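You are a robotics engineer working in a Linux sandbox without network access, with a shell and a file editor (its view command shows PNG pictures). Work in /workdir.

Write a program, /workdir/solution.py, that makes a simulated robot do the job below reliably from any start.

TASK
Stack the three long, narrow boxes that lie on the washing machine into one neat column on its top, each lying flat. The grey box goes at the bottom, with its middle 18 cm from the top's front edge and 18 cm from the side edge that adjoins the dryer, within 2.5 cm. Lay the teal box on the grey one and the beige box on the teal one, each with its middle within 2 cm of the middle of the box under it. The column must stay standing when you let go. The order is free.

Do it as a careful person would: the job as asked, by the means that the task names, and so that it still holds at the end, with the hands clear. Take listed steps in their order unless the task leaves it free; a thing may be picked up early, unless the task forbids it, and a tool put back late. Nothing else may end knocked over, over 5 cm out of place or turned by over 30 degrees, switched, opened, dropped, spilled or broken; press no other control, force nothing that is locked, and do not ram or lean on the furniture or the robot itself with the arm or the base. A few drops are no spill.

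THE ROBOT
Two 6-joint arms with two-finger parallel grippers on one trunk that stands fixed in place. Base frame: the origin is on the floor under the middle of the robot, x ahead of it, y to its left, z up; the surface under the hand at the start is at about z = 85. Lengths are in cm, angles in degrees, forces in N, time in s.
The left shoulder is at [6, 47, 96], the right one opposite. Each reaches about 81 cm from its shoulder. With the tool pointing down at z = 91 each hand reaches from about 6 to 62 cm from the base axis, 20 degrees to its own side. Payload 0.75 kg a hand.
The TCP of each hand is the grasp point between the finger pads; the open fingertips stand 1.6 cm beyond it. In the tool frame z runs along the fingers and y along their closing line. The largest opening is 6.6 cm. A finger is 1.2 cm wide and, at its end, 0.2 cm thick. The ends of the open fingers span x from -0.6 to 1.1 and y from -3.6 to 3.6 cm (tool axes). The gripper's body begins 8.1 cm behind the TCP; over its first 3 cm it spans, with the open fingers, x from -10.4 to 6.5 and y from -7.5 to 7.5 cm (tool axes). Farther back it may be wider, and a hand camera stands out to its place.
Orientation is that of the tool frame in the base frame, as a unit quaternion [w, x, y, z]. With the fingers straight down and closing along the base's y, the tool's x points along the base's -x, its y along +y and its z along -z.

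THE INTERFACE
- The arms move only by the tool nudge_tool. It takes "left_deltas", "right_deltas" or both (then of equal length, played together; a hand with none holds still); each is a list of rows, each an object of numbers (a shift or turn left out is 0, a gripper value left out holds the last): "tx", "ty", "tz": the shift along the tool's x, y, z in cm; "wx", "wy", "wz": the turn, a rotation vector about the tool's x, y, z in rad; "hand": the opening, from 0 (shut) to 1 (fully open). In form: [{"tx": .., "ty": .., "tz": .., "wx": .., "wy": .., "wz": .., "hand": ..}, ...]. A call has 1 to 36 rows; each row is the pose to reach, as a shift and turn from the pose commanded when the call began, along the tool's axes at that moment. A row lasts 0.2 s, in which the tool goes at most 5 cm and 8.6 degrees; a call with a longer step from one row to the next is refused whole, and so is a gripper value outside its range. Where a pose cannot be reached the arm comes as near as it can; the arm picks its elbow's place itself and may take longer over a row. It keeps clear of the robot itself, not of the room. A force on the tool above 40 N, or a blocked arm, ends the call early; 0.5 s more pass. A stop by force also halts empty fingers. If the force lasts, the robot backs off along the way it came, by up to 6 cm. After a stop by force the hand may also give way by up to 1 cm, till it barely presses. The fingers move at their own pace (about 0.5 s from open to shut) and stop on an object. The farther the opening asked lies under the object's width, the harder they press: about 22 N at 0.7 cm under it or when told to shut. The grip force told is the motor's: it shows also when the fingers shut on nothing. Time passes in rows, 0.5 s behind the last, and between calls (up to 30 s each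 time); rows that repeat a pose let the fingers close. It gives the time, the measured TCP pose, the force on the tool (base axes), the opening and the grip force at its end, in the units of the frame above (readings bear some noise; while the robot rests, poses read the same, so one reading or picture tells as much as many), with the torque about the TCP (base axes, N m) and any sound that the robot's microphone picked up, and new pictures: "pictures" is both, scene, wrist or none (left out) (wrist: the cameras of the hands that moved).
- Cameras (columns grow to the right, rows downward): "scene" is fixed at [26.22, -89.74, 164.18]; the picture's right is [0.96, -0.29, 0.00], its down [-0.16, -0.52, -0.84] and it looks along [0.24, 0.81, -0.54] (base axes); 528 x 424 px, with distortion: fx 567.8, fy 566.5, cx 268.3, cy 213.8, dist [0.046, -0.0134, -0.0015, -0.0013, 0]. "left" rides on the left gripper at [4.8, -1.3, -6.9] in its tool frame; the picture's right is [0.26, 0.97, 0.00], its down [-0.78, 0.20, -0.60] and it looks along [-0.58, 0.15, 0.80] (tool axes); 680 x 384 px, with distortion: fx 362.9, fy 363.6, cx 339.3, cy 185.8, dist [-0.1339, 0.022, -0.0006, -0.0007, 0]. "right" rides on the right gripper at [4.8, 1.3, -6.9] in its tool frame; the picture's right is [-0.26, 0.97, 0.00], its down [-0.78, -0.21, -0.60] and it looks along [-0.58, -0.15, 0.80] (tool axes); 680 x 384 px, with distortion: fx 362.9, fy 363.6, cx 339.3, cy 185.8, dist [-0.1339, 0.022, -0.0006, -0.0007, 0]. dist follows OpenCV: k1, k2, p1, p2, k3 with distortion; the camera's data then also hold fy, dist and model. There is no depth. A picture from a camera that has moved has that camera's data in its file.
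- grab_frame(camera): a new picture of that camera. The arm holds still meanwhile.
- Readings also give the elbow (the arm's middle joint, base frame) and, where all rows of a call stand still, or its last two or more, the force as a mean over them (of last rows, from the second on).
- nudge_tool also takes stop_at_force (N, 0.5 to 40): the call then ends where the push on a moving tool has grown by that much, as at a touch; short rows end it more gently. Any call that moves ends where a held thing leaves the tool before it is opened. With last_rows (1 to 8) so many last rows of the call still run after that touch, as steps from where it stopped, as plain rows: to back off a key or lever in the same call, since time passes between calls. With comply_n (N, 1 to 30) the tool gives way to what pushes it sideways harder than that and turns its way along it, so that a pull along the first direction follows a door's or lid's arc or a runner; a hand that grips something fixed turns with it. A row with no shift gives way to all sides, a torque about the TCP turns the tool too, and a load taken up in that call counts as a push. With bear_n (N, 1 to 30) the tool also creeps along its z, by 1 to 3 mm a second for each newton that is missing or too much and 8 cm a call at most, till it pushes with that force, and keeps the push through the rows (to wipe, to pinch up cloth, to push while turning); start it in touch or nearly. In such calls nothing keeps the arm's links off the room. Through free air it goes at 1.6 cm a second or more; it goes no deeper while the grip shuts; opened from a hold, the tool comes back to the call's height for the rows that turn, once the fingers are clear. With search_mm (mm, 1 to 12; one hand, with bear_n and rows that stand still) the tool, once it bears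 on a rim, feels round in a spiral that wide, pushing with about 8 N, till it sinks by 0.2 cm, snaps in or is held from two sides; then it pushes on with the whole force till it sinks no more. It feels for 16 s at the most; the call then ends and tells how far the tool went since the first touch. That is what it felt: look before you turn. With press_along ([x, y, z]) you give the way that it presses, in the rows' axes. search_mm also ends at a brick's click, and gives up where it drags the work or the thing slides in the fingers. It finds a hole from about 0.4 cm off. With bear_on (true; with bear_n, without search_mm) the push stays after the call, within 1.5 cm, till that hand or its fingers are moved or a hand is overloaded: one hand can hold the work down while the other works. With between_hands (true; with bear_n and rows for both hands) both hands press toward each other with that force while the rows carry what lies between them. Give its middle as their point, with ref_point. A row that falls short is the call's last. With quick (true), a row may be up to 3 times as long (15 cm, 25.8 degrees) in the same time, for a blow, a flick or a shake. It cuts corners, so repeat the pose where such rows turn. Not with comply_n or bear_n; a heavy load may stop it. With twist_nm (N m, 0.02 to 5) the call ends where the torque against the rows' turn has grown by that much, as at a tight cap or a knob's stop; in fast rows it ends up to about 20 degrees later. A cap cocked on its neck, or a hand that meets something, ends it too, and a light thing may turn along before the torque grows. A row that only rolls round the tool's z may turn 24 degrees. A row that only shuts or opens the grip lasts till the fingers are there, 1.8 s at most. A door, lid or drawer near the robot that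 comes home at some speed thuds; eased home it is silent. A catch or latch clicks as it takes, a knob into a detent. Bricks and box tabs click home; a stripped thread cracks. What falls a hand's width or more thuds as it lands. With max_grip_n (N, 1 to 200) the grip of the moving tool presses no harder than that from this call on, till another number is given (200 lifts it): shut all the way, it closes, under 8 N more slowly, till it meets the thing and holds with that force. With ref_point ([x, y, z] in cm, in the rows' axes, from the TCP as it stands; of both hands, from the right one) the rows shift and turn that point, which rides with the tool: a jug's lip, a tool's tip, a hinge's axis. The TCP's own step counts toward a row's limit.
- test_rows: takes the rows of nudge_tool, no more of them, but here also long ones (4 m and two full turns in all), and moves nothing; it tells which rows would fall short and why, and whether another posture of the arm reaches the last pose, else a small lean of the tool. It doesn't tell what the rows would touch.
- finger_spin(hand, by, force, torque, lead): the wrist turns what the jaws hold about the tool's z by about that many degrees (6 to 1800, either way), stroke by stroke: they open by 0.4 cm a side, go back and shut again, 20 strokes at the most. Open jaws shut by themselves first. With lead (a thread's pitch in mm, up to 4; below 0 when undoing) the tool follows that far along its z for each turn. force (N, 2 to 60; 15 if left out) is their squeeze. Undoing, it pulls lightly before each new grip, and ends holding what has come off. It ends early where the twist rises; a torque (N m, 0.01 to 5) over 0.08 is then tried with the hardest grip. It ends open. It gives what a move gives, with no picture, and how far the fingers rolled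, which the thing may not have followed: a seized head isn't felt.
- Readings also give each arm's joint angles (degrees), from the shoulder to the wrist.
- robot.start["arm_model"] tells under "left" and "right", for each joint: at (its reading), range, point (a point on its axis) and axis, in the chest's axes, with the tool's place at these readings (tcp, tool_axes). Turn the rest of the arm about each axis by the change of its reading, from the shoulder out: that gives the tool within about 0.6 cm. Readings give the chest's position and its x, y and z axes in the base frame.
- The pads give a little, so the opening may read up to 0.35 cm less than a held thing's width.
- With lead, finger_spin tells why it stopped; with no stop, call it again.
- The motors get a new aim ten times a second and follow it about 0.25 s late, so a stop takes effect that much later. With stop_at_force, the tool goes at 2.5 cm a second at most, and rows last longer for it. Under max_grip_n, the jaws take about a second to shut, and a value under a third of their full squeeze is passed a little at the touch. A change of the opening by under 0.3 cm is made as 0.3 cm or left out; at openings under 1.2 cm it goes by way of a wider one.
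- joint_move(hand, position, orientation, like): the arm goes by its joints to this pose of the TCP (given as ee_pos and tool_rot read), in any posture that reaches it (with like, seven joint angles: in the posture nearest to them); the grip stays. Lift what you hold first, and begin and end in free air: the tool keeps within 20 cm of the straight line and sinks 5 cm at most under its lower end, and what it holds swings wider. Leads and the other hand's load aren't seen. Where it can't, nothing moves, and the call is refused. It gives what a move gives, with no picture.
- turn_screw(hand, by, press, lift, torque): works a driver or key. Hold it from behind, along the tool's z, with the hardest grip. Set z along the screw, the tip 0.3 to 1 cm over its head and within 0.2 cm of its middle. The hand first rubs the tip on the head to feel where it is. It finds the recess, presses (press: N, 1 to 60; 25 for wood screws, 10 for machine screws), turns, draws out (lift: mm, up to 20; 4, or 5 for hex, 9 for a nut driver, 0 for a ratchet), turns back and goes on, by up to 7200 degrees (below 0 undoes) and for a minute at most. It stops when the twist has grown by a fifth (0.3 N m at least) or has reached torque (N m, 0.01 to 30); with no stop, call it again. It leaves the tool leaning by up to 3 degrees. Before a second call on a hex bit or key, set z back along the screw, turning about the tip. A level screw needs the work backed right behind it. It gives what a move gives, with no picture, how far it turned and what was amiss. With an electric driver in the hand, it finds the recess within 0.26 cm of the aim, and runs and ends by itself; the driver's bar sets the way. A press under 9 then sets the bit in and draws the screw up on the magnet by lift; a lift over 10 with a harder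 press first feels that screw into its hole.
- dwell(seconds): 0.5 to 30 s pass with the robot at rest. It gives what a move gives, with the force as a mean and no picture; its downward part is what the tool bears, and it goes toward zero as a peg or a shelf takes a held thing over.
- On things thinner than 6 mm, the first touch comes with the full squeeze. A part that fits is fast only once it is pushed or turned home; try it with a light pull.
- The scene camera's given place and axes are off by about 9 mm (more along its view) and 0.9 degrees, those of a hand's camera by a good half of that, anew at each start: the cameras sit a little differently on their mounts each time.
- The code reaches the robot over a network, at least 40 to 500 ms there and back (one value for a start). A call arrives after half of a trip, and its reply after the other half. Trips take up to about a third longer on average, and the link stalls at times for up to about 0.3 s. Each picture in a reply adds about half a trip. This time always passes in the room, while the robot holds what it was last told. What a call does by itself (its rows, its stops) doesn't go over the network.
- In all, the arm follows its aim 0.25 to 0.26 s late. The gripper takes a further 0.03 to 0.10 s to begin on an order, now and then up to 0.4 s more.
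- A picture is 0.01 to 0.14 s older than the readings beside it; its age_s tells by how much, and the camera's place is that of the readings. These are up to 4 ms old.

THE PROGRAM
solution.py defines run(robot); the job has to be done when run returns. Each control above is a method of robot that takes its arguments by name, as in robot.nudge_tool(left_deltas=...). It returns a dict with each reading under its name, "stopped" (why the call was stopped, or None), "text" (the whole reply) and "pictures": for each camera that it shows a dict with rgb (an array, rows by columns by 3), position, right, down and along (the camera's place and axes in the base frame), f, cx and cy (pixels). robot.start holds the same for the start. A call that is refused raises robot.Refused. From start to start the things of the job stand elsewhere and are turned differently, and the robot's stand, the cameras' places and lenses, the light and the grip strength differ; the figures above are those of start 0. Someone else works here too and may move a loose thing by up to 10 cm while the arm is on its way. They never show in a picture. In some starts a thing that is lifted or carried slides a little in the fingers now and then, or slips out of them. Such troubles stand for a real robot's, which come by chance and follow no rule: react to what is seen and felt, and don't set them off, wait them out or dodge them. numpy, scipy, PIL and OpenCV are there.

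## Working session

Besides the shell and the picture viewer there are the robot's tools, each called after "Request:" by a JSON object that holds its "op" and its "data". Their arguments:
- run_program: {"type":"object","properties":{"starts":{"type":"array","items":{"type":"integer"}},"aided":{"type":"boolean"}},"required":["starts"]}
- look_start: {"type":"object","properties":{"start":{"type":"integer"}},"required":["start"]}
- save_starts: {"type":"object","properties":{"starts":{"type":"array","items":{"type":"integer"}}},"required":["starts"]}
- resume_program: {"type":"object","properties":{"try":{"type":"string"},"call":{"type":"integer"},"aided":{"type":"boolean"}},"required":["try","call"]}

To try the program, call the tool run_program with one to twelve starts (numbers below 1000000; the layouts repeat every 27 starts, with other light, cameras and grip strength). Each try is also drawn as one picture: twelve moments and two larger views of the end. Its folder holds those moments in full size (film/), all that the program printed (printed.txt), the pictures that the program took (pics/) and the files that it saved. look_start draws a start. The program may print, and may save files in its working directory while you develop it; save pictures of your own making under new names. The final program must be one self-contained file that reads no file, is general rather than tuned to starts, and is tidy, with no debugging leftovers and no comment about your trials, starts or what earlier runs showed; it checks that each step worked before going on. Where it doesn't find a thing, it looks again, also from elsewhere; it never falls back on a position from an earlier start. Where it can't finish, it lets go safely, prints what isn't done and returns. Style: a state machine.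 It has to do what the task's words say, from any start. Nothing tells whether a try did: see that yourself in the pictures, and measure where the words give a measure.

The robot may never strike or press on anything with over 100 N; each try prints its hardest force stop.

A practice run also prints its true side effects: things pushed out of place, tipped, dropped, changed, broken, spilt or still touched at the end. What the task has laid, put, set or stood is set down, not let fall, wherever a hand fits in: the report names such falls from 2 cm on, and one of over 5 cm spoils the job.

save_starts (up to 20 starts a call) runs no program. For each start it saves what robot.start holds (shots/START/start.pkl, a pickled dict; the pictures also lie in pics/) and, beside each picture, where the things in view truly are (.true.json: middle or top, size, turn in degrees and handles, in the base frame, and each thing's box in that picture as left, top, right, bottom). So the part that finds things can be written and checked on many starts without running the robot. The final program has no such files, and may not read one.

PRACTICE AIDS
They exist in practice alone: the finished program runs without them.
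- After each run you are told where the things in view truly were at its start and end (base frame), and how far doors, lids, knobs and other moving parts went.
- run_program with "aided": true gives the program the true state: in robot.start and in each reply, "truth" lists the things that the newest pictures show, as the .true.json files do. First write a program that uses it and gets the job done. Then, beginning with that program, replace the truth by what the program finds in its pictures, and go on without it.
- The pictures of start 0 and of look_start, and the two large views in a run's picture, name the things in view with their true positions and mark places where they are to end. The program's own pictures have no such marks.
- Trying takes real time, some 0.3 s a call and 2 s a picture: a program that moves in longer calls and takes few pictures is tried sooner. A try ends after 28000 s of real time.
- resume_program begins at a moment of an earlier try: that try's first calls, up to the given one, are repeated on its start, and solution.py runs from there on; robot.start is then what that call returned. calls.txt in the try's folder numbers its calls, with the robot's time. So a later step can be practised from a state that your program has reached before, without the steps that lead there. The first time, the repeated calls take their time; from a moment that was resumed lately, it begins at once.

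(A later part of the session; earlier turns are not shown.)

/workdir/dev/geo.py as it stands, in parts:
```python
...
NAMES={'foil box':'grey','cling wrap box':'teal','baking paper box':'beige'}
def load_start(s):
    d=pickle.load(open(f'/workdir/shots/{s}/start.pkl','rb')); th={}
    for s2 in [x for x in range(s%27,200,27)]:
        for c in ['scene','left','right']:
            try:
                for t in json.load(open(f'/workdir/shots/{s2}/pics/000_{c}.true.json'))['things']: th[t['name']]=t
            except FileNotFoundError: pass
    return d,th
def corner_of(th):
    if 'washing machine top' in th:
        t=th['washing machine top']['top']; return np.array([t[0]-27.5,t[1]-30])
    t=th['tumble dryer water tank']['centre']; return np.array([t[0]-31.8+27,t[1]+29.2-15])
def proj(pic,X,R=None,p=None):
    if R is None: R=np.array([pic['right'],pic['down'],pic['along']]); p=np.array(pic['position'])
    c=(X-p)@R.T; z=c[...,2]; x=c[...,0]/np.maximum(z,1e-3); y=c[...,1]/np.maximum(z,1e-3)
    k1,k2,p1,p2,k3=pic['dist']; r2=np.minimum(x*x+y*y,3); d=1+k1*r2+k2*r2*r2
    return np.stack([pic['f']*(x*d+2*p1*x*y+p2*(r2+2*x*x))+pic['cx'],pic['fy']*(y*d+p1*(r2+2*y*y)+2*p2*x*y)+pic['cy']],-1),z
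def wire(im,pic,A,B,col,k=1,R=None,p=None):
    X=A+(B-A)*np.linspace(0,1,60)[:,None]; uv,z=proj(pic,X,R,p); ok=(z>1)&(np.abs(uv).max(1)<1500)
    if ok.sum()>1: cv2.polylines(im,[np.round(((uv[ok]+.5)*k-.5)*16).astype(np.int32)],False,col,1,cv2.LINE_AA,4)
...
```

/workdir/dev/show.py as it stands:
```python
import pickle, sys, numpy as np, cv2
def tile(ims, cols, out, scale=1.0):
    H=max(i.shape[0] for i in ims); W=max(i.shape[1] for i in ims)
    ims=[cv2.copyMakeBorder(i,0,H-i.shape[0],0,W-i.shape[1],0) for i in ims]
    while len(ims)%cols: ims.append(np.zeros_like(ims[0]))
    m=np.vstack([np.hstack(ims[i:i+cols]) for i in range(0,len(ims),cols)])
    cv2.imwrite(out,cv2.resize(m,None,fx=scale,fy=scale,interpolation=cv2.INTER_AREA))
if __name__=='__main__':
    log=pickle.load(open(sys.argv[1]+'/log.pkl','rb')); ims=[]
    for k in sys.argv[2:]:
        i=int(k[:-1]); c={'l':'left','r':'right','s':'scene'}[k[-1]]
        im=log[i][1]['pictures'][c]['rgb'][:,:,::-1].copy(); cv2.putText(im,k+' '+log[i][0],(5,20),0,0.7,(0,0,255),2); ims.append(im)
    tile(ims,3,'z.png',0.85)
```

```bash
cd /workdir; grep -E "==|name|grip|lift" runs/006_start0/printed.txt | sed "s/'size': \[31.0, 5.0, 5.0\], //; s/'name': //; s/left t.*err/err/; s/right t.*err/err/; s/'centre': //; s/'foot_top_z': //" | cut -c1-120
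```

```text
== trial foil box 1 30 15 0
5 grip err [0.15 0.05 0.67] rot [-0.3 -0.5  0.3] F [-2.7, 1.7, 4.7] open 4.9 gf 12.6 stop None
    {'foil box', [55.2, 26.4, 87.5], 'yaw': 0.0, 'tilt': 0, [85.0, 90.0]}
6 lift err [-0.46  0.26 -2.74] rot [ 1.   2.9 -0.2] F [-1.3, 0.0, -13.2] open 4.9 gf 12.8 stop None
    {'foil box', [54.6, 26.6, 92.0], 'yaw': -1.0, 'tilt': 1, [89.3, 94.8]}
    {'foil box', [54.8, 26.4, 94.4], 'yaw': -1.0, 'tilt': 2, [91.4, 97.3]}
    {'foil box', [55.3, 26.2, 87.5], 'yaw': -1.0, 'tilt': 0, [85.0, 90.0]}
== trial foil box 2 30 15 0
15 grip err [ 0.26 -0.08  0.51] rot [-0.4 -0.6  0.3] F [5.6, -3.2, 8.6] open 4.93 gf 13.2 stop None
    {'foil box', [55.3, 25.9, 87.5], 'yaw': -1.0, 'tilt': 0, [85.0, 90.0]}
16 lift err [-0.37  0.13 -2.46] rot [ 1.   2.8 -0.2] F [-1.0, -0.5, -12.9] open 4.9 gf 12.6 stop None
    {'foil box', [54.7, 26.2, 92.5], 'yaw': -2.0, 'tilt': 1, [89.7, 95.3]}
    {'foil box', [54.7, 26.3, 94.9], 'yaw': -2.0, 'tilt': 1, [92.0, 97.8]}
    {'foil box', [55.2, 25.9, 87.5], 'yaw': -1.0, 'tilt': 0, [85.0, 90.0]}
== trial foil box 2 20 15 0
25 grip err [ 0.14 -0.19  0.51] rot [-0.5 -0.3 -0. ] F [3.4, -2.4, 7.3] open 4.9 gf 13.9 stop None
    {'foil box', [55.2, 25.8, 87.5], 'yaw': -1.0, 'tilt': 0, [85.0, 90.0]}
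26 lift err [-0.32  0.21 -2.45] rot [1.1 2.9 0. ] F [0.4, -0.4, -13.0] open 4.9 gf 13.8 stop None
    {'foil box', [54.8, 26.2, 92.5], 'yaw': -2.0, 'tilt': 1, [89.7, 95.3]}
    {'foil box', [54.8, 26.2, 94.8], 'yaw': -2.0, 'tilt': 1, [91.9, 97.6]}
    {'foil box', [55.3, 25.9, 87.5], 'yaw': -2.0, 'tilt': 0, [85.0, 90.0]}
== trial baking paper box 1 30 15 0
35 grip err [ 0.24 -0.34  0.64] rot [-0.1 -0.3  0.1] F [0.5, -0.4, 7.3] open 4.9 gf 12.6 stop None
    {'baking paper box', [50.2, 11.1, 87.5], 'yaw': 0.0, 'tilt': 0, [85.0, 90.0]}
36 lift err [-0.29  0.2  -2.89] rot [2.3 2.2 0.2] F [-0.7, 2.3, -12.6] open 4.9 gf 12.7 stop None
    {'baking paper box', [49.7, 11.7, 92.0], 'yaw': -1.0, 'tilt': 2, [89.3, 94.7]}
    {'baking paper box', [49.7, 11.6, 94.7], 'yaw': -1.0, 'tilt': 1, [91.9, 97.6]}
    {'baking paper box', [50.1, 11.2, 87.5], 'yaw': -1.0, 'tilt': 0, [85.0, 90.0]}
== trial baking paper box 2 30 200 0
45 grip err [ 0.3  -0.02  0.7 ] rot [-0.3 -0.6  0.3] F [3.3, -4.1, 8.7] open 4.73 gf 19.8 stop None
    {'baking paper box', [50.2, 10.9, 87.5], 'yaw': -1.0, 'tilt': 0, [85.0, 90.0]}
46 lift err [-0.24  0.3  -2.79] rot [2.3 2.2 0.3] F [-0.6, 1.1, -12.4] open 4.7 gf 19.7 stop None
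    {'baking paper box', [49.6, 11.4, 92.0], 'yaw': -1.0, 'tilt': 3, [89.1, 94.9]}
    {'baking paper box', [49.4, 11.3, 94.3], 'yaw': -1.0, 'tilt': 1, [91.7, 97.0]}
    {'baking paper box', [50.0, 10.9, 87.5], 'yaw': -2.0, 'tilt': 0, [85.0, 90.0]}
== trial baking paper box -1.5 30 15 0
55 grip err [ 0.24 -0.11  0.44] rot [-0.2 -0.4 -0.2] F [-0.2, 1.3, 5.5] open 4.73 gf 14.5 stop None
    {'baking paper box', [50.0, 10.7, 87.5], 'yaw': -2.0, 'tilt': 0, [85.0, 90.0]}
56 lift err [-0.35  0.27 -3.26] rot [2.2 2.5 0.2] F [-0.8, 0.9, -12.1] open 4.73 gf 14.2 stop None
    {'baking paper box', [49.4, 11.2, 91.8], 'yaw': -2.0, 'tilt': 2, [88.9, 94.8]}
    {'baking paper box', [49.4, 10.8, 94.4], 'yaw': -2.0, 'tilt': 1, [91.6, 97.2]}
    {'baking paper box', [49.7, 10.5, 87.5], 'yaw': -2.0, 'tilt': 0, [85.0, 90.0]}
== trial cling wrap box 1 34 15 0
66 grip err [0.19 0.07 0.53] rot [ 0.7 -0.2 -0.4] F [-0.2, -1.9, 4.2] open 4.96 gf 13.5 stop None
    {'cling wrap box', [49.9, -7.9, 87.5], 'yaw': 0.0, 'tilt': 0, [85.0, 90.0]}
67 lift err [-0.18 -0.17 -2.58] rot [-1.9  2.   0. ] F [0.9, -0.6, -11.8] open 4.93 gf 12.3 stop None
    {'cling wrap box', [49.6, -8.1, 92.4], 'yaw': 0.0, 'tilt': 2, [89.7, 95.2]}
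    {'cling wrap box', [49.4, -8.0, 95.0], 'yaw': 0.0, 'tilt': 1, [92.3, 97.7]}
    {'cling wrap box', [49.7, -7.8, 87.5], 'yaw': 0.0, 'tilt': 0, [85.0, 90.0]}
== trial cling wrap box 0 34 8 0
76 grip err [-0.    0.16  0.54] rot [ 0.7  0.  -0. ] F [-1.6, -2.3, 4.1] open 5.02 gf 6.5 stop None
    {'cling wrap box', [49.7, -7.6, 87.5], 'yaw': 0.0, 'tilt': 0, [85.0, 90.0]}
77 lift err [-0.21 -0.13 -2.57] rot [-1.7  2.1 -0. ] F [1.9, 3.3, -11.0] open 4.99 gf 6.3 stop None
    {'cling wrap box', [49.5, -7.9, 92.4], 'yaw': -1.0, 'tilt': 2, [89.5, 95.3]}
    {'cling wrap box', [49.4, -7.8, 94.9], 'yaw': 0.0, 'tilt': 1, [92.3, 97.6]}
    {'cling wrap box', [49.7, -7.7, 87.5], 'yaw': -1.0, 'tilt': 0, [85.0, 90.0]}
```

```bash
cd /workdir/dev; python3 -c "
from geo import *; from show import tile
ims=[]
g=lambda im:(255*(im/255.)**0.45).astype(np.uint8)
for s,c in [(3,'left'),(2,'right')]:
    d,th=load_start(s); pic=d['pictures'][c]; im=cv2.resize(g(pic['rgb'][:,:,::-1]),None,fx=1.4,fy=1.4,interpolation=cv2.INTER_CUBIC); ims.append(im)
log=pickle.load(open('../runs/006_start0/log.pkl','rb'))
for i,c in [(25,'left'),(67,'right')]:
    ims.append(cv2.resize(g(log[i][1]['pictures'][c]['rgb'][:,:,::-1]),None,fx=1.4,fy=1.4,interpolation=cv2.INTER_CUBIC))
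tile(ims,2,'../z.png',1)
"
```

```text
(no output)
```

View /workdir/z.png

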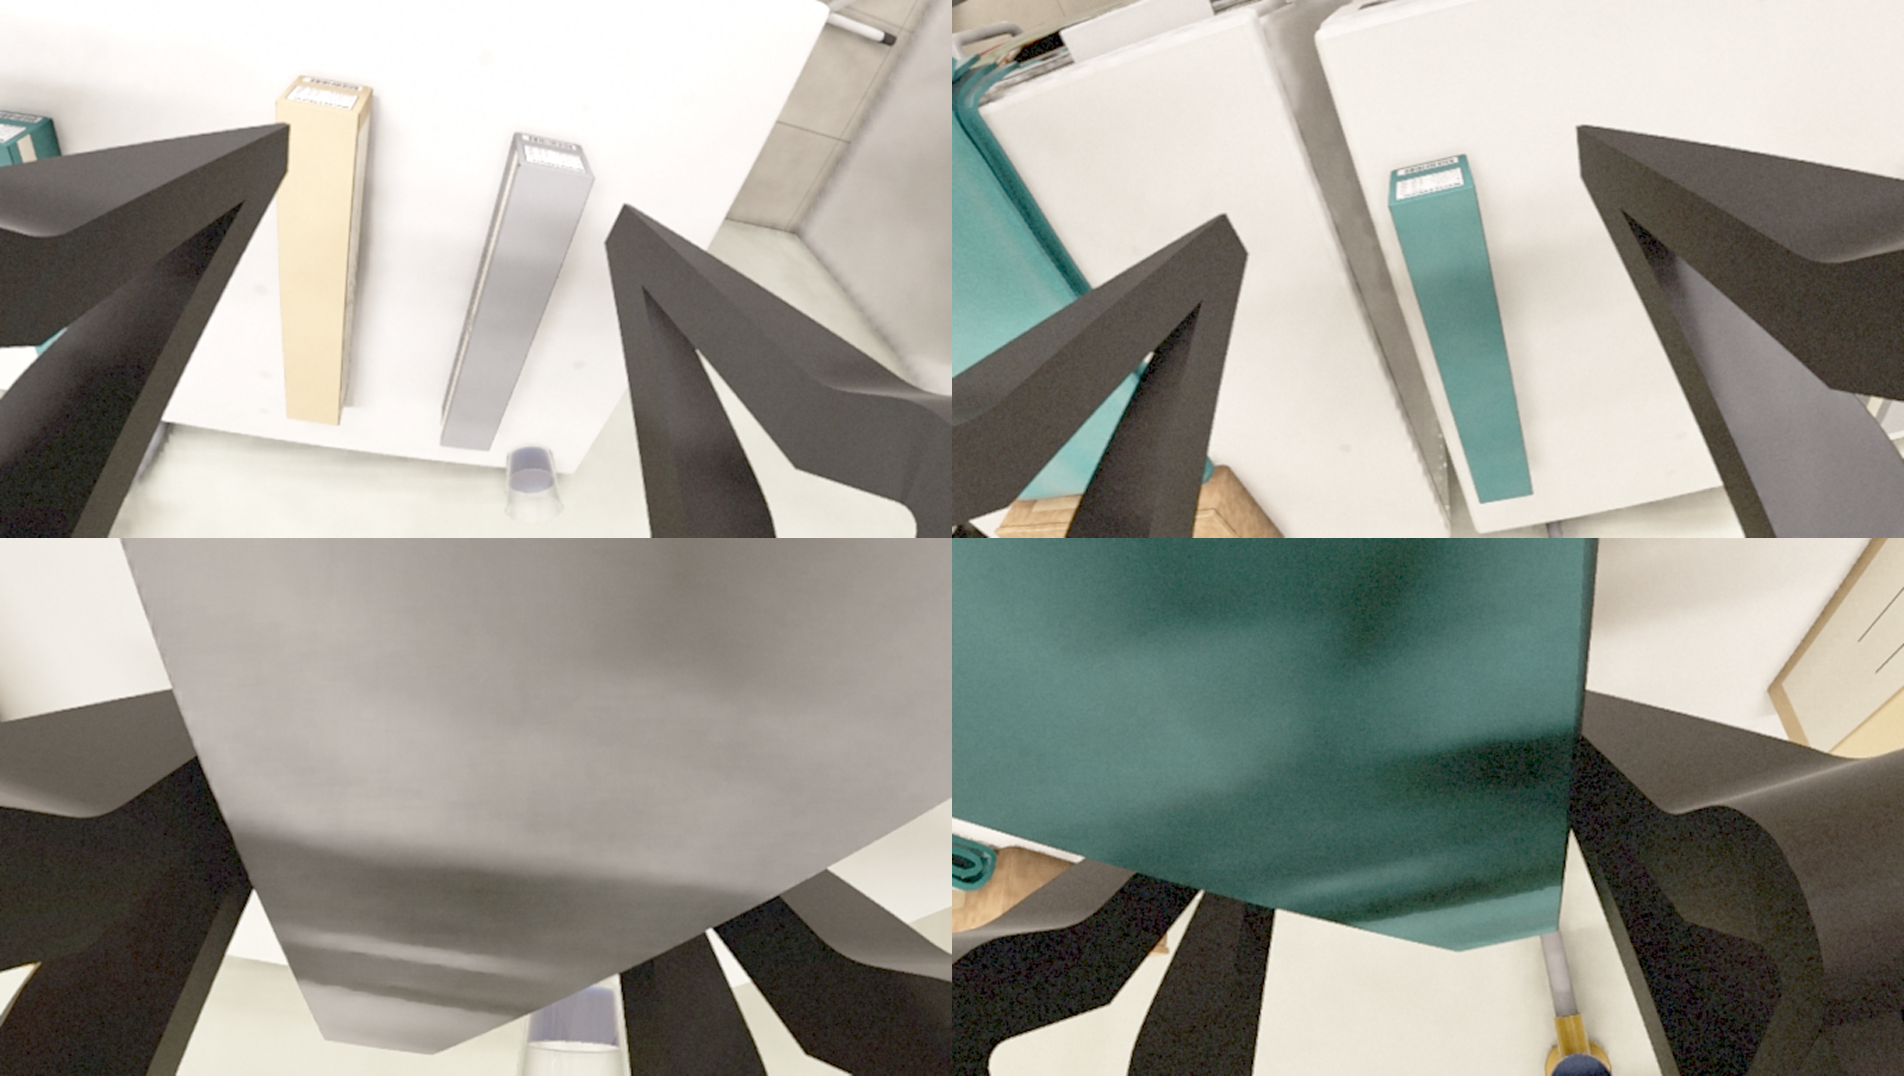

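```bash
cd /workdir/dev; cat > fit0.py <<'E'
from geo import *
from scipy.ndimage import map_coordinates
rng=np.random.default_rng(0)
def cuboid(half,step,faces=None):
    out=[]
    for ax in range(3):
        for s in (-1,1):
            n=np.eye(3)[ax]*s
            if faces is not None and not (ax==2 and s==1): continue
            for bx in range(3):
                if bx==ax: continue
                for t in (-1,1):
                    m=np.eye(3)[bx]*t; cx=3-ax-bx; e=np.eye(3)[cx]
                    k=max(5,int(2*half[cx]/step))
                    for u in (np.arange(k)+.5)/k*2-1:
                        out.append([(n+m+e*u*0.94)*half,e,n,m])
    return np.array(out)
BOX=cuboid(np.array([15.5,2.5,2.5]),1.0); TOP=cuboid(np.array([27.5,30,0.]),2.0,1)
def hit(p,X,c,Rb,half):
    o=(p-c)@Rb; d=(X-p)@Rb
    with np.errstate(all='ignore'):
        a=(-half-o)/d; b=(half-o)/d
    t0=np.minimum(a,b).max(-1); t1=np.maximum(a,b).min(-1)
    return (t0<t1)&(t0<0.995)&(t1>0)
def samples(pic,th,p,usetop=True):
    S=[];own=[]
    bs=[(NAMES[n],np.array(th[n]['centre']),Rot.from_euler('z',th[n]['yaw'],degrees=True).as_matrix()) for n in NAMES if n in th]
    for i,(n,c,Rb) in enumerate(bs):
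        s=BOX@Rb.T; s[:,0]+=c; v=p-s[:,0]
        ok=((v*s[:,2]).sum(1)>0)&((v*s[:,3]).sum(1)<=0)
        for j,(n2,c2,R2) in enumerate(bs):
            if j!=i: ok&=~hit(p,s[:,0],c2,R2,np.array([15.7,2.7,2.5]))
        S.append(s[ok]); own+=[n]*ok.sum()
    if usetop:
        s=TOP.copy(); s[:,0]+=np.r_[corner_of(th)+[27.5,30],85]; ok=np.ones(len(s),bool)
        for n2,c2,R2 in bs: ok&=~hit(p,s[:,0],c2,R2,np.array([15.7,2.7,2.7]))
        S.append(s[ok]); own+=['top']*ok.sum()
    return np.vstack(S),np.array(own)
def normals(pic,S,R,p):
    uv,z=proj(pic,S[:,0],R,p); t=proj(pic,S[:,0]+0.1*S[:,1],R,p)[0]-uv; t/=np.linalg.norm(t,axis=1,keepdims=True)+1e-9
    n=np.c_[t[:,1],-t[:,0]]; o=proj(pic,S[:,0]+0.1*S[:,3],R,p)[0]-uv
    return uv,n*np.sign((n*o).sum(1))[:,None],z
def fitcam(pic,th,sig,usetop=True):
    R0=np.array([pic['right'],pic['down'],pic['along']]); p0=np.array(pic['position']); H,W=pic['rgb'].shape[:2]
    img=cv2.GaussianBlur(pic['rgb'].astype(np.float32),(0,0),0.8); L=np.log(img.min(2)+10)
    dark=cv2.dilate((cv2.GaussianBlur(img.max(2),(0,0),1)<38).astype(np.uint8),np.ones((5,5)))>0
    cam=lambda d:(R0@Rot.from_rotvec(d[3:]).as_matrix().T,p0+d[:3])
    mu=np.zeros(6); cov=np.diag(sig**2)
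    for dpx in [12,10,8,6,5,4,3,2.5,2,1.5]:
        R,p=cam(mu); S,own=samples(pic,th,p,usetop); uv,n,z=normals(pic,S,R,p)
        ok=(z>1)&(uv[:,0]>-30)&(uv[:,0]<W+30)&(uv[:,1]>-30)&(uv[:,1]<H+30); S=S[ok]; uv=uv[ok]; n=n[ok]; own=own[ok]
        J=np.stack([(proj(pic,S[:,0],*cam(mu+1e-3*e))[0]-uv)/1e-3 for e in np.eye(6)],-1)
        D=rng.multivariate_normal(mu,cov,600); U=uv+np.einsum('nij,kj->kni',J,D-mu)
        def at(im,U): return im[np.clip(U[...,1],0,H-1).round().astype(int),np.clip(U[...,0],0,W-1).round().astype(int)]
        a=U-dpx*n; b=U+dpx*n; c=(at(L,b)-at(L,a))*np.where(own=='top',-1,1)
        sc=np.clip(c/np.where(own=='top',0.12,0.3),-0.3,1)
        unk=at(dark,a)|at(dark,b)|(U[...,0]<0)|(U[...,0]>W-1)|(U[...,1]<0)|(U[...,1]>H-1)
        tot=np.where(unk,0.4,sc).sum(1)-2*((D/sig)**2).sum(1)/2
        el=D[np.argsort(-tot)[:40]]; mu=el.mean(0); cov=np.cov(el.T)*1.5+np.diag((sig*0.01)**2)
    for r in [4,3,2,2,2]:
        R,p=cam(mu); S,own=samples(pic,th,p,usetop); uv,n,z=normals(pic,S,R,p)
        ok=(z>1)&(uv[:,0]>4)&(uv[:,0]<W-5)&(uv[:,1]>4)&(uv[:,1]<H-5); S=S[ok]; uv=uv[ok]; n=n[ok]; own=own[ok]
        s=np.arange(-r-1,r+1.01,0.5); P=(uv[:,None]+n[:,None]*s[None,:,None]).astype(np.float32)
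        prof=cv2.remap(img,P[...,0],P[...,1],cv2.INTER_LINEAR); dk=cv2.remap(dark.astype(np.uint8),P[...,0],P[...,1],cv2.INTER_NEAREST).any(1)
        g=np.linalg.norm(prof[:,2:]-prof[:,:-2],axis=2); k=g[:,1:-1].argmax(1)+1; i=np.arange(len(k))
        a,b,c=g[i,k-1],g[i,k],g[i,k+1]; off=s[k+1]+0.25*(a-c)/np.minimum(a-2*b+c,-1e-6); ok=(b>=a)&(b>=c)&(b>5)&~dk
        J=np.stack([((proj(pic,S[:,0],*cam(mu+1e-3*e))[0]-uv)*n).sum(1)/1e-3 for e in np.eye(6)],-1)
        d=np.zeros(6)
        for _ in range(5):
            w=ok/(1+((np.where(ok,off,0)-J@d)/0.7)**2)*0.5
            d=np.linalg.solve((J.T*w)@J+np.diag(1/sig**2),(J.T*w)@np.where(ok,off,0)-mu/sig**2)
        mu=mu+d
    res=np.where(ok,off,9)-J@d
    return mu,cam(mu),dict(res=res,own=own,S=S,vis=~dk)
if __name__=='__main__':
    out={}
    for s in range(40):
        d,th=load_start(s)
        for c in ['scene','left','right']:
            if c=='left' and d['left_ee_pos'][1]>60: continue
            sig=np.r_[[0.8]*3,[np.radians(0.9)]*3] if c=='scene' else np.r_[[0.8]*3,[np.radians(2.5)]*3]
            mu,cam,q=fitcam(d['pictures'][c],th,sig); out[s,c]=(mu,cam,q)
            b=(q['own']!='top')&q['vis']; t=(q['own']=='top')&q['vis']
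            if s<14 or (np.abs(q['res'][b])<1).mean()<0.75: print(s,c,mu[:3].round(2),np.degrees(mu[3:]).round(1),'box %.2f top %.2f'%((np.abs(q['res'][b])<1).mean(),(np.abs(q['res'][t])<1).mean()))
    pickle.dump(out,open('cams.pkl','wb'))
    for c in ['scene','left','right']:
        M=np.array([v[0] for k,v in out.items() if k[1]==c]); M[:,3:]=np.degrees(M[:,3:]); print(c,'mean',M.mean(0).round(2),'sd',M.std(0).round(2),'max',np.abs(M).max(0).round(2))
E
time python3 fit0.py
```

```text
0 scene [-0.59 -0.53  0.06] [-0.1 -0.2  0.4] box 0.95 top 0.64
0 left [ 0.02 -0.47 -0.88] [ 1.  -2.  -0.5] box 0.79 top 0.69
0 right [-0.43  0.97  0.4 ] [ 0.7 -0.4 -1.7] box 0.90 top 0.89
1 scene [-0.14  0.08  1.17] [-0.6 -0.  -0.6] box 0.91 top 0.99
1 right [-1.06  1.07  0.44] [ 1.4  0.7 -1.6] box 0.84 top 0.80
2 scene [-0.73  0.06 -0.08] [-0.4  0.6  0. ] box 0.96 top 0.67
2 left [-0.05  0.23  0.08] [-0.1 -1.  -2.2] box 0.84 top 0.69
2 right [-0.08  0.09  0.25] [3.  2.9 1.7] box 0.66 top 0.80
3 scene [-0.27 -0.79  0.75] [-0.2 -0.7 -0.2] box 0.77 top 0.89
3 left [-0.68  0.43 -0.1 ] [ 0.2 -0.9 -3.1] box 0.89 top 0.72
3 right [-0.17 -0.37  0.95] [2.1 2.1 0.5] box 0.94 top 0.93
4 scene [-0.02  0.31  0.39] [ 0.7 -0.4  0.4] box 0.97 top 0.84
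4 right [ 0.    0.28 -0.1 ] [2.2 0.4 2.7] box 0.91 top 0.81
5 scene [-0.08  0.55 -0.5 ] [0.8 0.3 0.7] box 0.97 top 0.93
5 right [0.71 0.16 0.59] [ 2.5  3.8 -0.6] box 0.84 top 1.00
6 scene [-0.1   0.69 -0.63] [0.2 0.1 0.5] box 0.84 top 0.83
6 left [ 0.34 -0.27 -0.12] [ 1.3  1.4 -0.3] box 0.80 top 0.63
6 right [-0.29  0.99 -0.32] [-1.7 -2.  -1.1] box 0.41 top 0.60
7 scene [-0.7   1.57  0.01] [0.3 0.  0.9] box 0.97 top 0.92
7 left [ 0.35 -0.55 -0.57] [ 2.2 -0.6  0.4] box 0.81 top 0.76
7 right [ 0.11  0.63 -0.03] [-0.4  0.3 -2.7] box 1.00 top 0.97
8 scene [ 0.22  0.12 -0.61] [ 0.3 -0.8  0.7] box 0.87 top 0.51
8 right [0.24 0.39 0.2 ] [-3.5 -1.2  3.3] box 0.75 top 0.86
9 scene [-0.88  0.49 -0.24] [ 0.2  0.3 -0.2] box 0.98 top 0.91
9 left [-0.28  0.07 -0.26] [-1.6  0.4  2.9] box 0.93 top 0.53
9 right [ 0.14  0.35 -0.08] [ 0.7 -2.4 -1.5] box 0.83 top 0.62
10 scene [-0.75 -1.47  0.49] [-0.2  0.5 -0.9] box 0.93 top 0.83
10 left [-0.96 -0.42  0.67] [ 0.2 -2.5  2.2] box 0.68 top 0.90
10 right [-0.14  0.67  0.22] [ 3.3  1.  -3.5] box 0.82 top 0.90
11 scene [0.1  2.15 1.17] [-0.4  0.8  0.5] box 0.98 top 0.93
11 right [ 1.   -0.78  0.17] [-3.   0.1  2.5] box 0.84 top 1.00
12 scene [-0.42 -0.08  0.92] [ 0.2 -0.6  0.1] box 0.84 top 0.87
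12 left [-0.25  0.25 -0.37] [ 1.5  0.7 -1.2] box 0.89 top 0.54
12 right [-0.52  0.12 -0.18] [-1.2 -0.4  1. ] box 0.92 top 1.00
13 scene [-0.62 -0.17  0.19] [-0.1  0.1 -0.2] box 0.88 top 0.96
13 left [0.3  0.63 0.6 ] [ 1.1  3.8 -1.1] box 0.72 top 0.86
13 right [-0.69 -0.5  -1.35] [-1.4 -5.1  1. ] box 0.55 top 0.79
17 scene [ 0.4  -0.91 -0.08] [ 0.1  0.2 -0.3] box 0.67 top 0.83
19 left [-0.18 -0.11  0.95] [-0.8  0.8 -2.1] box 0.70 top 0.86
20 right [-0.    0.21 -0.13] [-1.4 -0.9 -2.2] box 0.64 top 0.80
22 left [-0.64 -0.98 -0.09] [-0.2  0.8  2.8] box 0.75 top 0.77
26 left [0.04 0.44 0.33] [ 1.5  1.  -1.2] box 0.75 top 0.75
28 right [-0.77  0.74  0.76] [ 0.9 -0.2 -1.6] box 0.56 top 0.80
30 right [-0.03 -0.18  0.44] [1.9 1.9 1. ] box 0.63 top 0.84
31 right [-0.21 -0.02 -0.44] [1.8 0.5 2.2] box 0.71 top 0.72
39 left [-0.07  0.35  1.41] [ 1.3  1.3 -1.8] box 0.73 top 0.92
scene mean [-0.3   0.01  0.15  0.01 -0.07  0.11] sd [0.35 0.74 0.68 0.48 0.43 0.48] max [0.88 2.15 2.02 1.34 1.42 1.23]
left mean [-0.2  -0.05  0.12  0.25  0.24 -0.39] sd [0.5  0.53 0.68 1.65 1.54 2.03] max [1.26 0.98 1.74 3.04 3.82 4.39]
right mean [-0.15  0.24  0.19  0.2  -0.05 -0.17] sd [0.57 0.54 0.5  1.95 2.14 2.04] max [1.69 1.42 1.35 4.04 5.15 4.25]
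real	0m14.680s
user	0m13.884s
sys	0m0.661s
```

```bash
cd /workdir/dev; cat > st.py <<'E'
from fit0 import *; from show import tile
out=pickle.load(open('cams.pkl','rb')); ims=[]
for s,c,box in [(6,'right',(230,60,480,380)),(13,'right',(230,60,480,380)),(2,'scene',(170,100,440,400)),(8,'scene',(150,140,440,400))]:
    d,th=load_start(s); mu,(R,p),q=out[s,c]; pic=d['pictures'][c]; k=3
    im=cv2.resize(pic['rgb'][:,:,::-1].copy(),None,fx=k,fy=k,interpolation=cv2.INTER_CUBIC)
    for u,r in zip(proj(pic,q['S'][:,0],R,p)[0],q['res']): cv2.circle(im,tuple(np.round((u+.5)*k-.5).astype(int)),2,(0,255,0) if abs(r)<1 else (0,0,255),-1)
    ims.append(im[box[1]*k:box[3]*k,box[0]*k:box[2]*k])
tile(ims,2,'../z.png',0.85)
# colours
import collections
C=collections.defaultdict(list)
for (s,c),(mu,(R,p),q) in out.items():
    d,th=load_start(s); pic=d['pictures'][c]; img=cv2.GaussianBlur(pic['rgb'].astype(np.float32),(0,0),1.0); H,W=img.shape[:2]
    def look(X):
        uv,z=proj(pic,X,R,p); ok=(z>1)&(uv[:,0]>1)&(uv[:,0]<W-2)&(uv[:,1]>1)&(uv[:,1]<H-2); u=uv[ok].round().astype(int); return img[u[:,1],u[:,0]]
    co=corner_of(th); G=np.array([[co[0]+x,co[1]+y,85] for x in range(2,54,2) for y in range(2,59,2)],float); v=look(G)
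    b=v.sum(1); lo,hi=np.percentile(b,[70,92]); white=np.median(v[(b>=lo)&(b<=hi)],0); C['white'].append(white)
    for n in NAMES:
        X=np.array(th[n]['centre'])+np.array([[x,y,2.5] for x in range(-14,15) for y in (-1,0,1)]); v=look(X); v=v[v.max(1)>45] if len(v) else v
        if len(v)>60: C[NAMES[n]].append(np.median(v,0)/white)
for k,v in C.items():
    v=np.array(v); l=np.log(v); print(k,len(v),'pct',np.percentile(v,[0,5,50,95,100],axis=0).round(2).tolist())
    print('    R-G',np.percentile(l[:,0]-l[:,1],[0,5,50,95,100]).round(2),'G-B',np.percentile(l[:,1]-l[:,2],[0,5,50,95,100]).round(2))
E
python3 st.py
```

```text
white 102 pct [[181.92, 178.56, 155.68], [206.27, 192.36, 179.47], [228.5, 219.25, 204.09], [254.38, 250.32, 236.95], [254.73, 254.54, 254.52]]
    R-G [-0.02 -0.    0.04  0.09  0.16] G-B [0.   0.02 0.07 0.11 0.15]
grey 61 pct [[0.48, 0.46, 0.44], [0.54, 0.52, 0.51], [0.62, 0.59, 0.58], [0.72, 0.7, 0.69], [0.76, 0.72, 0.71]]
    R-G [0.   0.01 0.03 0.05 0.07] G-B [-0.    0.    0.03  0.05  0.06]
teal 78 pct [[0.18, 0.32, 0.3], [0.19, 0.4, 0.38], [0.23, 0.45, 0.44], [0.27, 0.51, 0.49], [0.28, 0.52, 0.52]]
    R-G [-0.77 -0.75 -0.69 -0.62 -0.44] G-B [-0.01 -0.    0.04  0.06  0.07]
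beige 53 pct [[0.87, 0.75, 0.5], [0.89, 0.76, 0.51], [0.93, 0.82, 0.57], [0.96, 0.86, 0.64], [1.0, 0.89, 0.65]]
    R-G [0.1  0.1  0.13 0.16 0.17] G-B [0.28 0.3  0.37 0.41 0.42]
```

View /workdir/z.png

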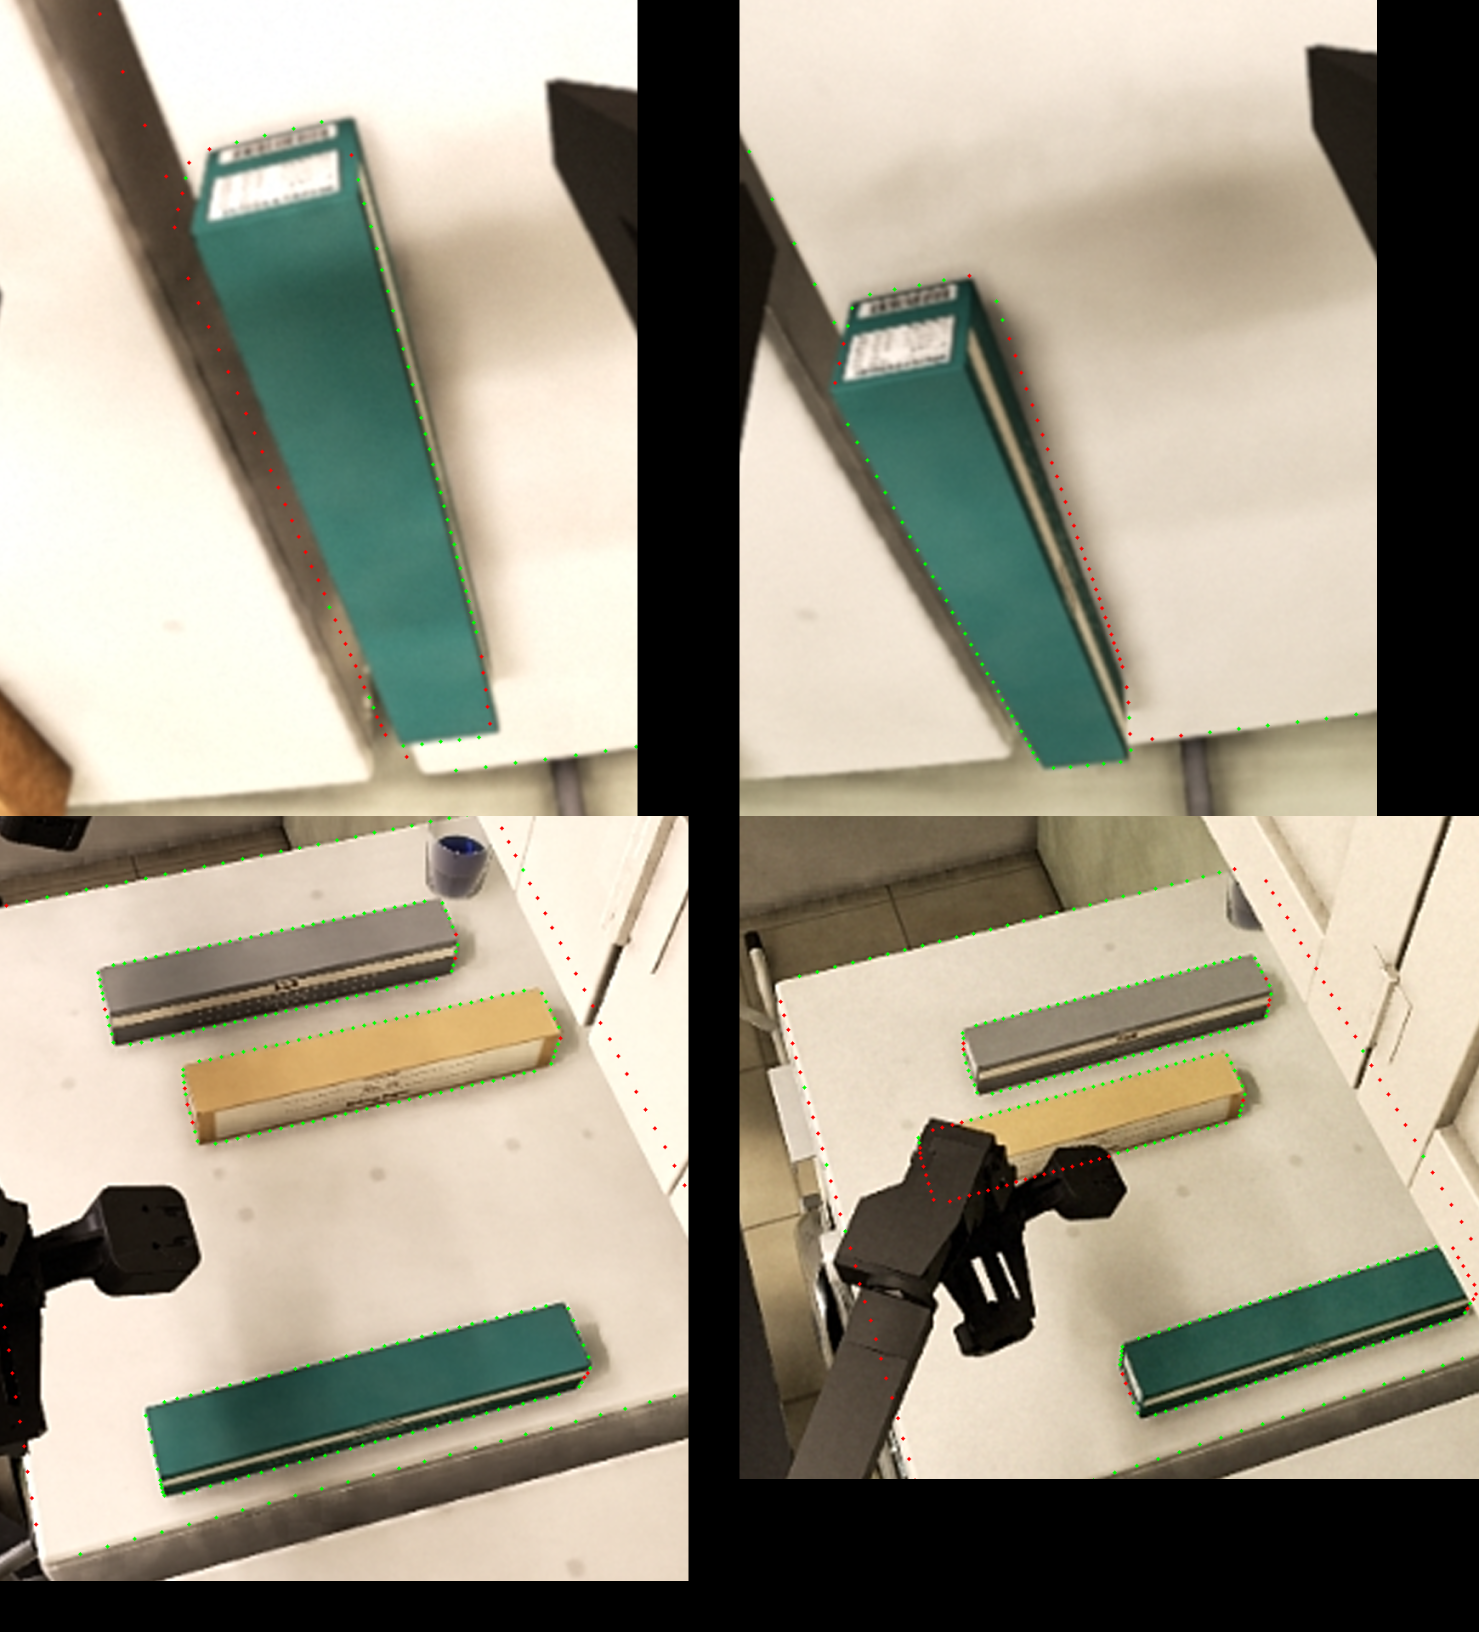

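```bash
cd /workdir/dev; cat > fing.py <<'E'
from geo import *
from scipy.optimize import least_squares
def quatR(q): return Rot.from_quat([q[1], q[2], q[3], q[0]]).as_matrix()
data=[]; mounts={'left':[],'right':[]}
for s in range(40):
    d,th=load_start(s)
    for c in ['left','right']:
        pic=d['pictures'][c]; Rt=quatR(d[c+'_tool_rot']); pt=np.array(d[c+'_ee_pos'])
        R=np.array([pic['right'],pic['down'],pic['along']])@Rt; p=Rt.T@(pic['position']-pt); mounts[c].append(np.r_[p,Rot.from_matrix(R).as_rotvec()])
        g=cv2.GaussianBlur(pic['rgb'].astype(np.float32).mean(2),(0,0),1.0); m=(g<85).astype(np.uint8)
        m=cv2.morphologyEx(m,cv2.MORPH_OPEN,np.ones((5,5)))
        n,lab=cv2.connectedComponents(m); L=[]
        gx=cv2.Sobel(g,cv2.CV_32F,1,0)/8; gy=cv2.Sobel(g,cv2.CV_32F,0,1)/8
        e=cv2.Canny(np.clip(g,0,255).astype(np.uint8),60,120)>0
        near=cv2.dilate((g<45).astype(np.uint8),np.ones((7,7)))>0
        v,u=np.nonzero(e&near)
        K=np.array([[pic['f'],0,pic['cx']],[0,pic['fy'],pic['cy']],[0,0,1]])
        xy=cv2.undistortPoints(np.c_[u,v].astype(np.float32)[:,None],K,pic['dist'])[:,0]
        data.append((s,c,xy*363,np.c_[gx[v,u],gy[v,u]]/np.hypot(gx[v,u],gy[v,u])[:,None]))
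M={c:np.mean(v,0) for c,v in mounts.items()}; print(M, np.std(mounts['left'],0))
def camof(c,d):
    return Rot.from_rotvec(M[c][3:]).as_matrix()@Rot.from_rotvec(d[3:]).as_matrix().T, M[c][:3]+d[:3]
def lines(P,c,d):
    R,p=camof(c,d); out=[]
    for sg in (1,-1):
        Q=(P*[1,sg,1]-p)@R.T; q=Q[:,:2]/Q[:,2:]*363
        for i in range(3):
            t=q[i+1]-q[i]; l=np.linalg.norm(t); t=t/l; n=np.array([t[1],-t[0]]); n*=np.sign(n@(q[i]-q.mean(0))); out.append((q[i],t,n,l))
    return out
def assoc(P,c,d,xy,g,r):
    A=[]
    for a,t,n,l in lines(P,c,d):
        u=(xy-a)@t; ok=(u>2)&(u<l-2)&(np.abs((xy-a)@n)<r)&(g@n>0.9); A.append(xy[ok][::2])
    return A
def res(P,c,d,A): return np.concatenate([(x-a)@n for x,(a,t,n,l) in zip(A,lines(P,c,d))])
sig=np.r_[[0.3]*3,[np.radians(0.3)]*3]
# initial polyline from one picture pair (approximate mean pixel positions, left camera)
d0,_=load_start(0); pic=d0['pictures']['left']; K=np.array([[pic['f'],0,pic['cx']],[0,pic['fy'],pic['cy']],[0,0,1]])
def ray(c,uv):
    R,p=camof(c,np.zeros(6)); x=cv2.undistortPoints(np.array([[uv]],np.float32),K,pic['dist'])[0,0]; return p,R.T@np.r_[x,1]
def atz(c,uv,z): p,r=ray(c,uv); return p+r*(z-p[2])/r[2]
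P=np.array([atz('left',(560,215),-1),atz('left',(462,150),1.6),atz('left',(447,178),1.6),atz('left',(474,350),-3)]); print(P)
D=np.zeros((len(data),6))
for it,r in enumerate([40,25,15,8,5,3,3,2]):
    As=[]
    for i,(s,c,xy,g) in enumerate(data):
        A=assoc(P,c,D[i],xy,g,r); 
        D[i]=least_squares(lambda d:np.r_[res(P,c,d,A)/3,d/sig],D[i],loss='soft_l1',f_scale=0.5).x; As.append(assoc(P,c,D[i],xy,g,r))
    # joint step by Gauss-Newton
    for _ in range(3):
        n=8+6*len(data); Hh=np.zeros((n,n)); b=np.zeros(n)
        for i,(s,c,xy,g) in enumerate(data):
            r0=res(P,c,D[i],As[i]); J=[]
            for k in range(8): Q=P.copy(); Q[k//2,k%2]+=1e-4; J.append((res(Q,c,D[i],As[i])-r0)/1e-4)
            for e in np.eye(6): J.append((res(P,c,D[i]+1e-5*e,As[i])-r0)/1e-5)
            J=np.array(J).T; w=1/9/(1+(r0/max(1,r/4))**2); ix=np.r_[0:8,8+6*i:14+6*i]
            Hh[np.ix_(ix,ix)]+=(J.T*w)@J; b[ix]-=(J.T*w)@r0; j=ix[8:]; Hh[j,j]+=1/sig**2; b[j]-=D[i]/sig**2
        x=np.linalg.solve(Hh,b); P[:,:2]+=x[:8].reshape(4,2); D+=x[8:].reshape(-1,6)
    print(r,P.round(2).tolist(),np.median([np.sqrt(np.mean(res(P,c,D[i],As[i])**2)) for i,(s,c,_,_) in enumerate(data)]))
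print('sd',D[:,:3].std(0),np.degrees(D[:,3:].std(0)),'max',np.abs(D[:,:3]).max(0)); print(D[0::2].mean(0),D[1::2].mean(0)); print(np.min([[len(a) for a in A] for A in As],0),np.median([[len(a) for a in A] for A in As],0))
pickle.dump((P,D,M),open('fing.pkl','wb'))
E
time python3 fing.py
python3 - <<'E'
import sys; sys.path.insert(0,'/workdir/dev')
from geo import *
out=pickle.load(open('/workdir/dev/cams.pkl','rb'))
# planes through the cabinet's lower front edge as seen by several scene cameras (pixels read off the mosaic)
obs={0:[(235,40),(300,85)],2:[(330,70),(405,200)],8:[(345,120),(440,300)]}
from show import tile
ims=[]
for s in [0,2,3,4,7,9]:
    d,th=load_start(s); pic=d['pictures']['scene']; R,p=out[s,'scene'][1]; im=pic['rgb'][:,:,::-1].copy(); c=corner_of(th)
    for x,z,col in [(25,135,(0,0,255)),(25,125,(255,0,0)),(35,135,(0,160,0))]:
        wire(im,pic,np.array([c[0]+x,c[1]-60,z]),np.array([c[0]+x,c[1]+60,z]),col,1,R,p)
    ims.append(im)
tile(ims,3,'/workdir/z.png',1)
E
```

```text
{'left': array([ 4.76212676, -1.26334927, -6.96022887,  0.54375691,  0.41854371,
       -1.2644571 ]), 'right': array([ 4.78114044,  1.27352671, -6.94148124,  0.44811334,  0.58314059,
       -1.75939483])} [0.08999834 0.07122045 0.07430948 0.00127272 0.00137345 0.00103218]
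[[ 0.96859996  5.01281215 -1.        ]
 [ 0.68020963  3.35116463  1.6       ]
 [-0.30988903  3.34296157  1.6       ]
 [-1.68713182  3.52417715 -3.        ]]
40 [[1.29, 4.87, -1.0], [0.97, 3.28, 1.6], [-0.05, 3.27, 1.6], [-1.58, 3.67, -3.0]] 0.8804510717833933
25 [[1.29, 4.93, -1.0], [0.96, 3.29, 1.6], [-0.05, 3.27, 1.6], [-1.62, 3.68, -3.0]] 0.7442999048431375
15 [[1.36, 4.76, -1.0], [0.96, 3.3, 1.6], [-0.05, 3.28, 1.6], [-1.62, 3.69, -3.0]] 0.5408355357617252
8 [[1.44, 4.58, -1.0], [0.97, 3.29, 1.6], [-0.04, 3.27, 1.6], [-1.62, 3.69, -3.0]] 0.4505689045082274
5 [[1.46, 4.56, -1.0], [0.97, 3.29, 1.6], [-0.04, 3.27, 1.6], [-1.62, 3.69, -3.0]] 0.445252529977771
3 [[1.46, 4.55, -1.0], [0.98, 3.29, 1.6], [-0.04, 3.27, 1.6], [-1.62, 3.69, -3.0]] 0.4310166153946805
3 [[1.46, 4.55, -1.0], [0.98, 3.29, 1.6], [-0.04, 3.27, 1.6], [-1.62, 3.69, -3.0]] 0.4310478937635781
2 [[1.46, 4.55, -1.0], [0.98, 3.29, 1.6], [-0.04, 3.27, 1.6], [-1.62, 3.69, -3.0]] 0.42632095678028575
sd [0.40648106 0.31384449 0.47295221] [0.2160956  0.11516294 0.25902062] max [0.98066794 0.74331228 1.15324401]
[-0.01499685 -0.02053375  0.09721813  0.00058026  0.00025084 -0.00212245] [ 1.49910994e-02  4.80224833e-02  2.79009339e-02 -1.55213844e-03
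  8.01394294e-06  1.65196131e-03]
[10  0 77  0  0 72] [ 51.   17.  105.   57.5  18.   98.5]
real	0m8.590s
user	0m8.250s
sys	0m0.272s
```

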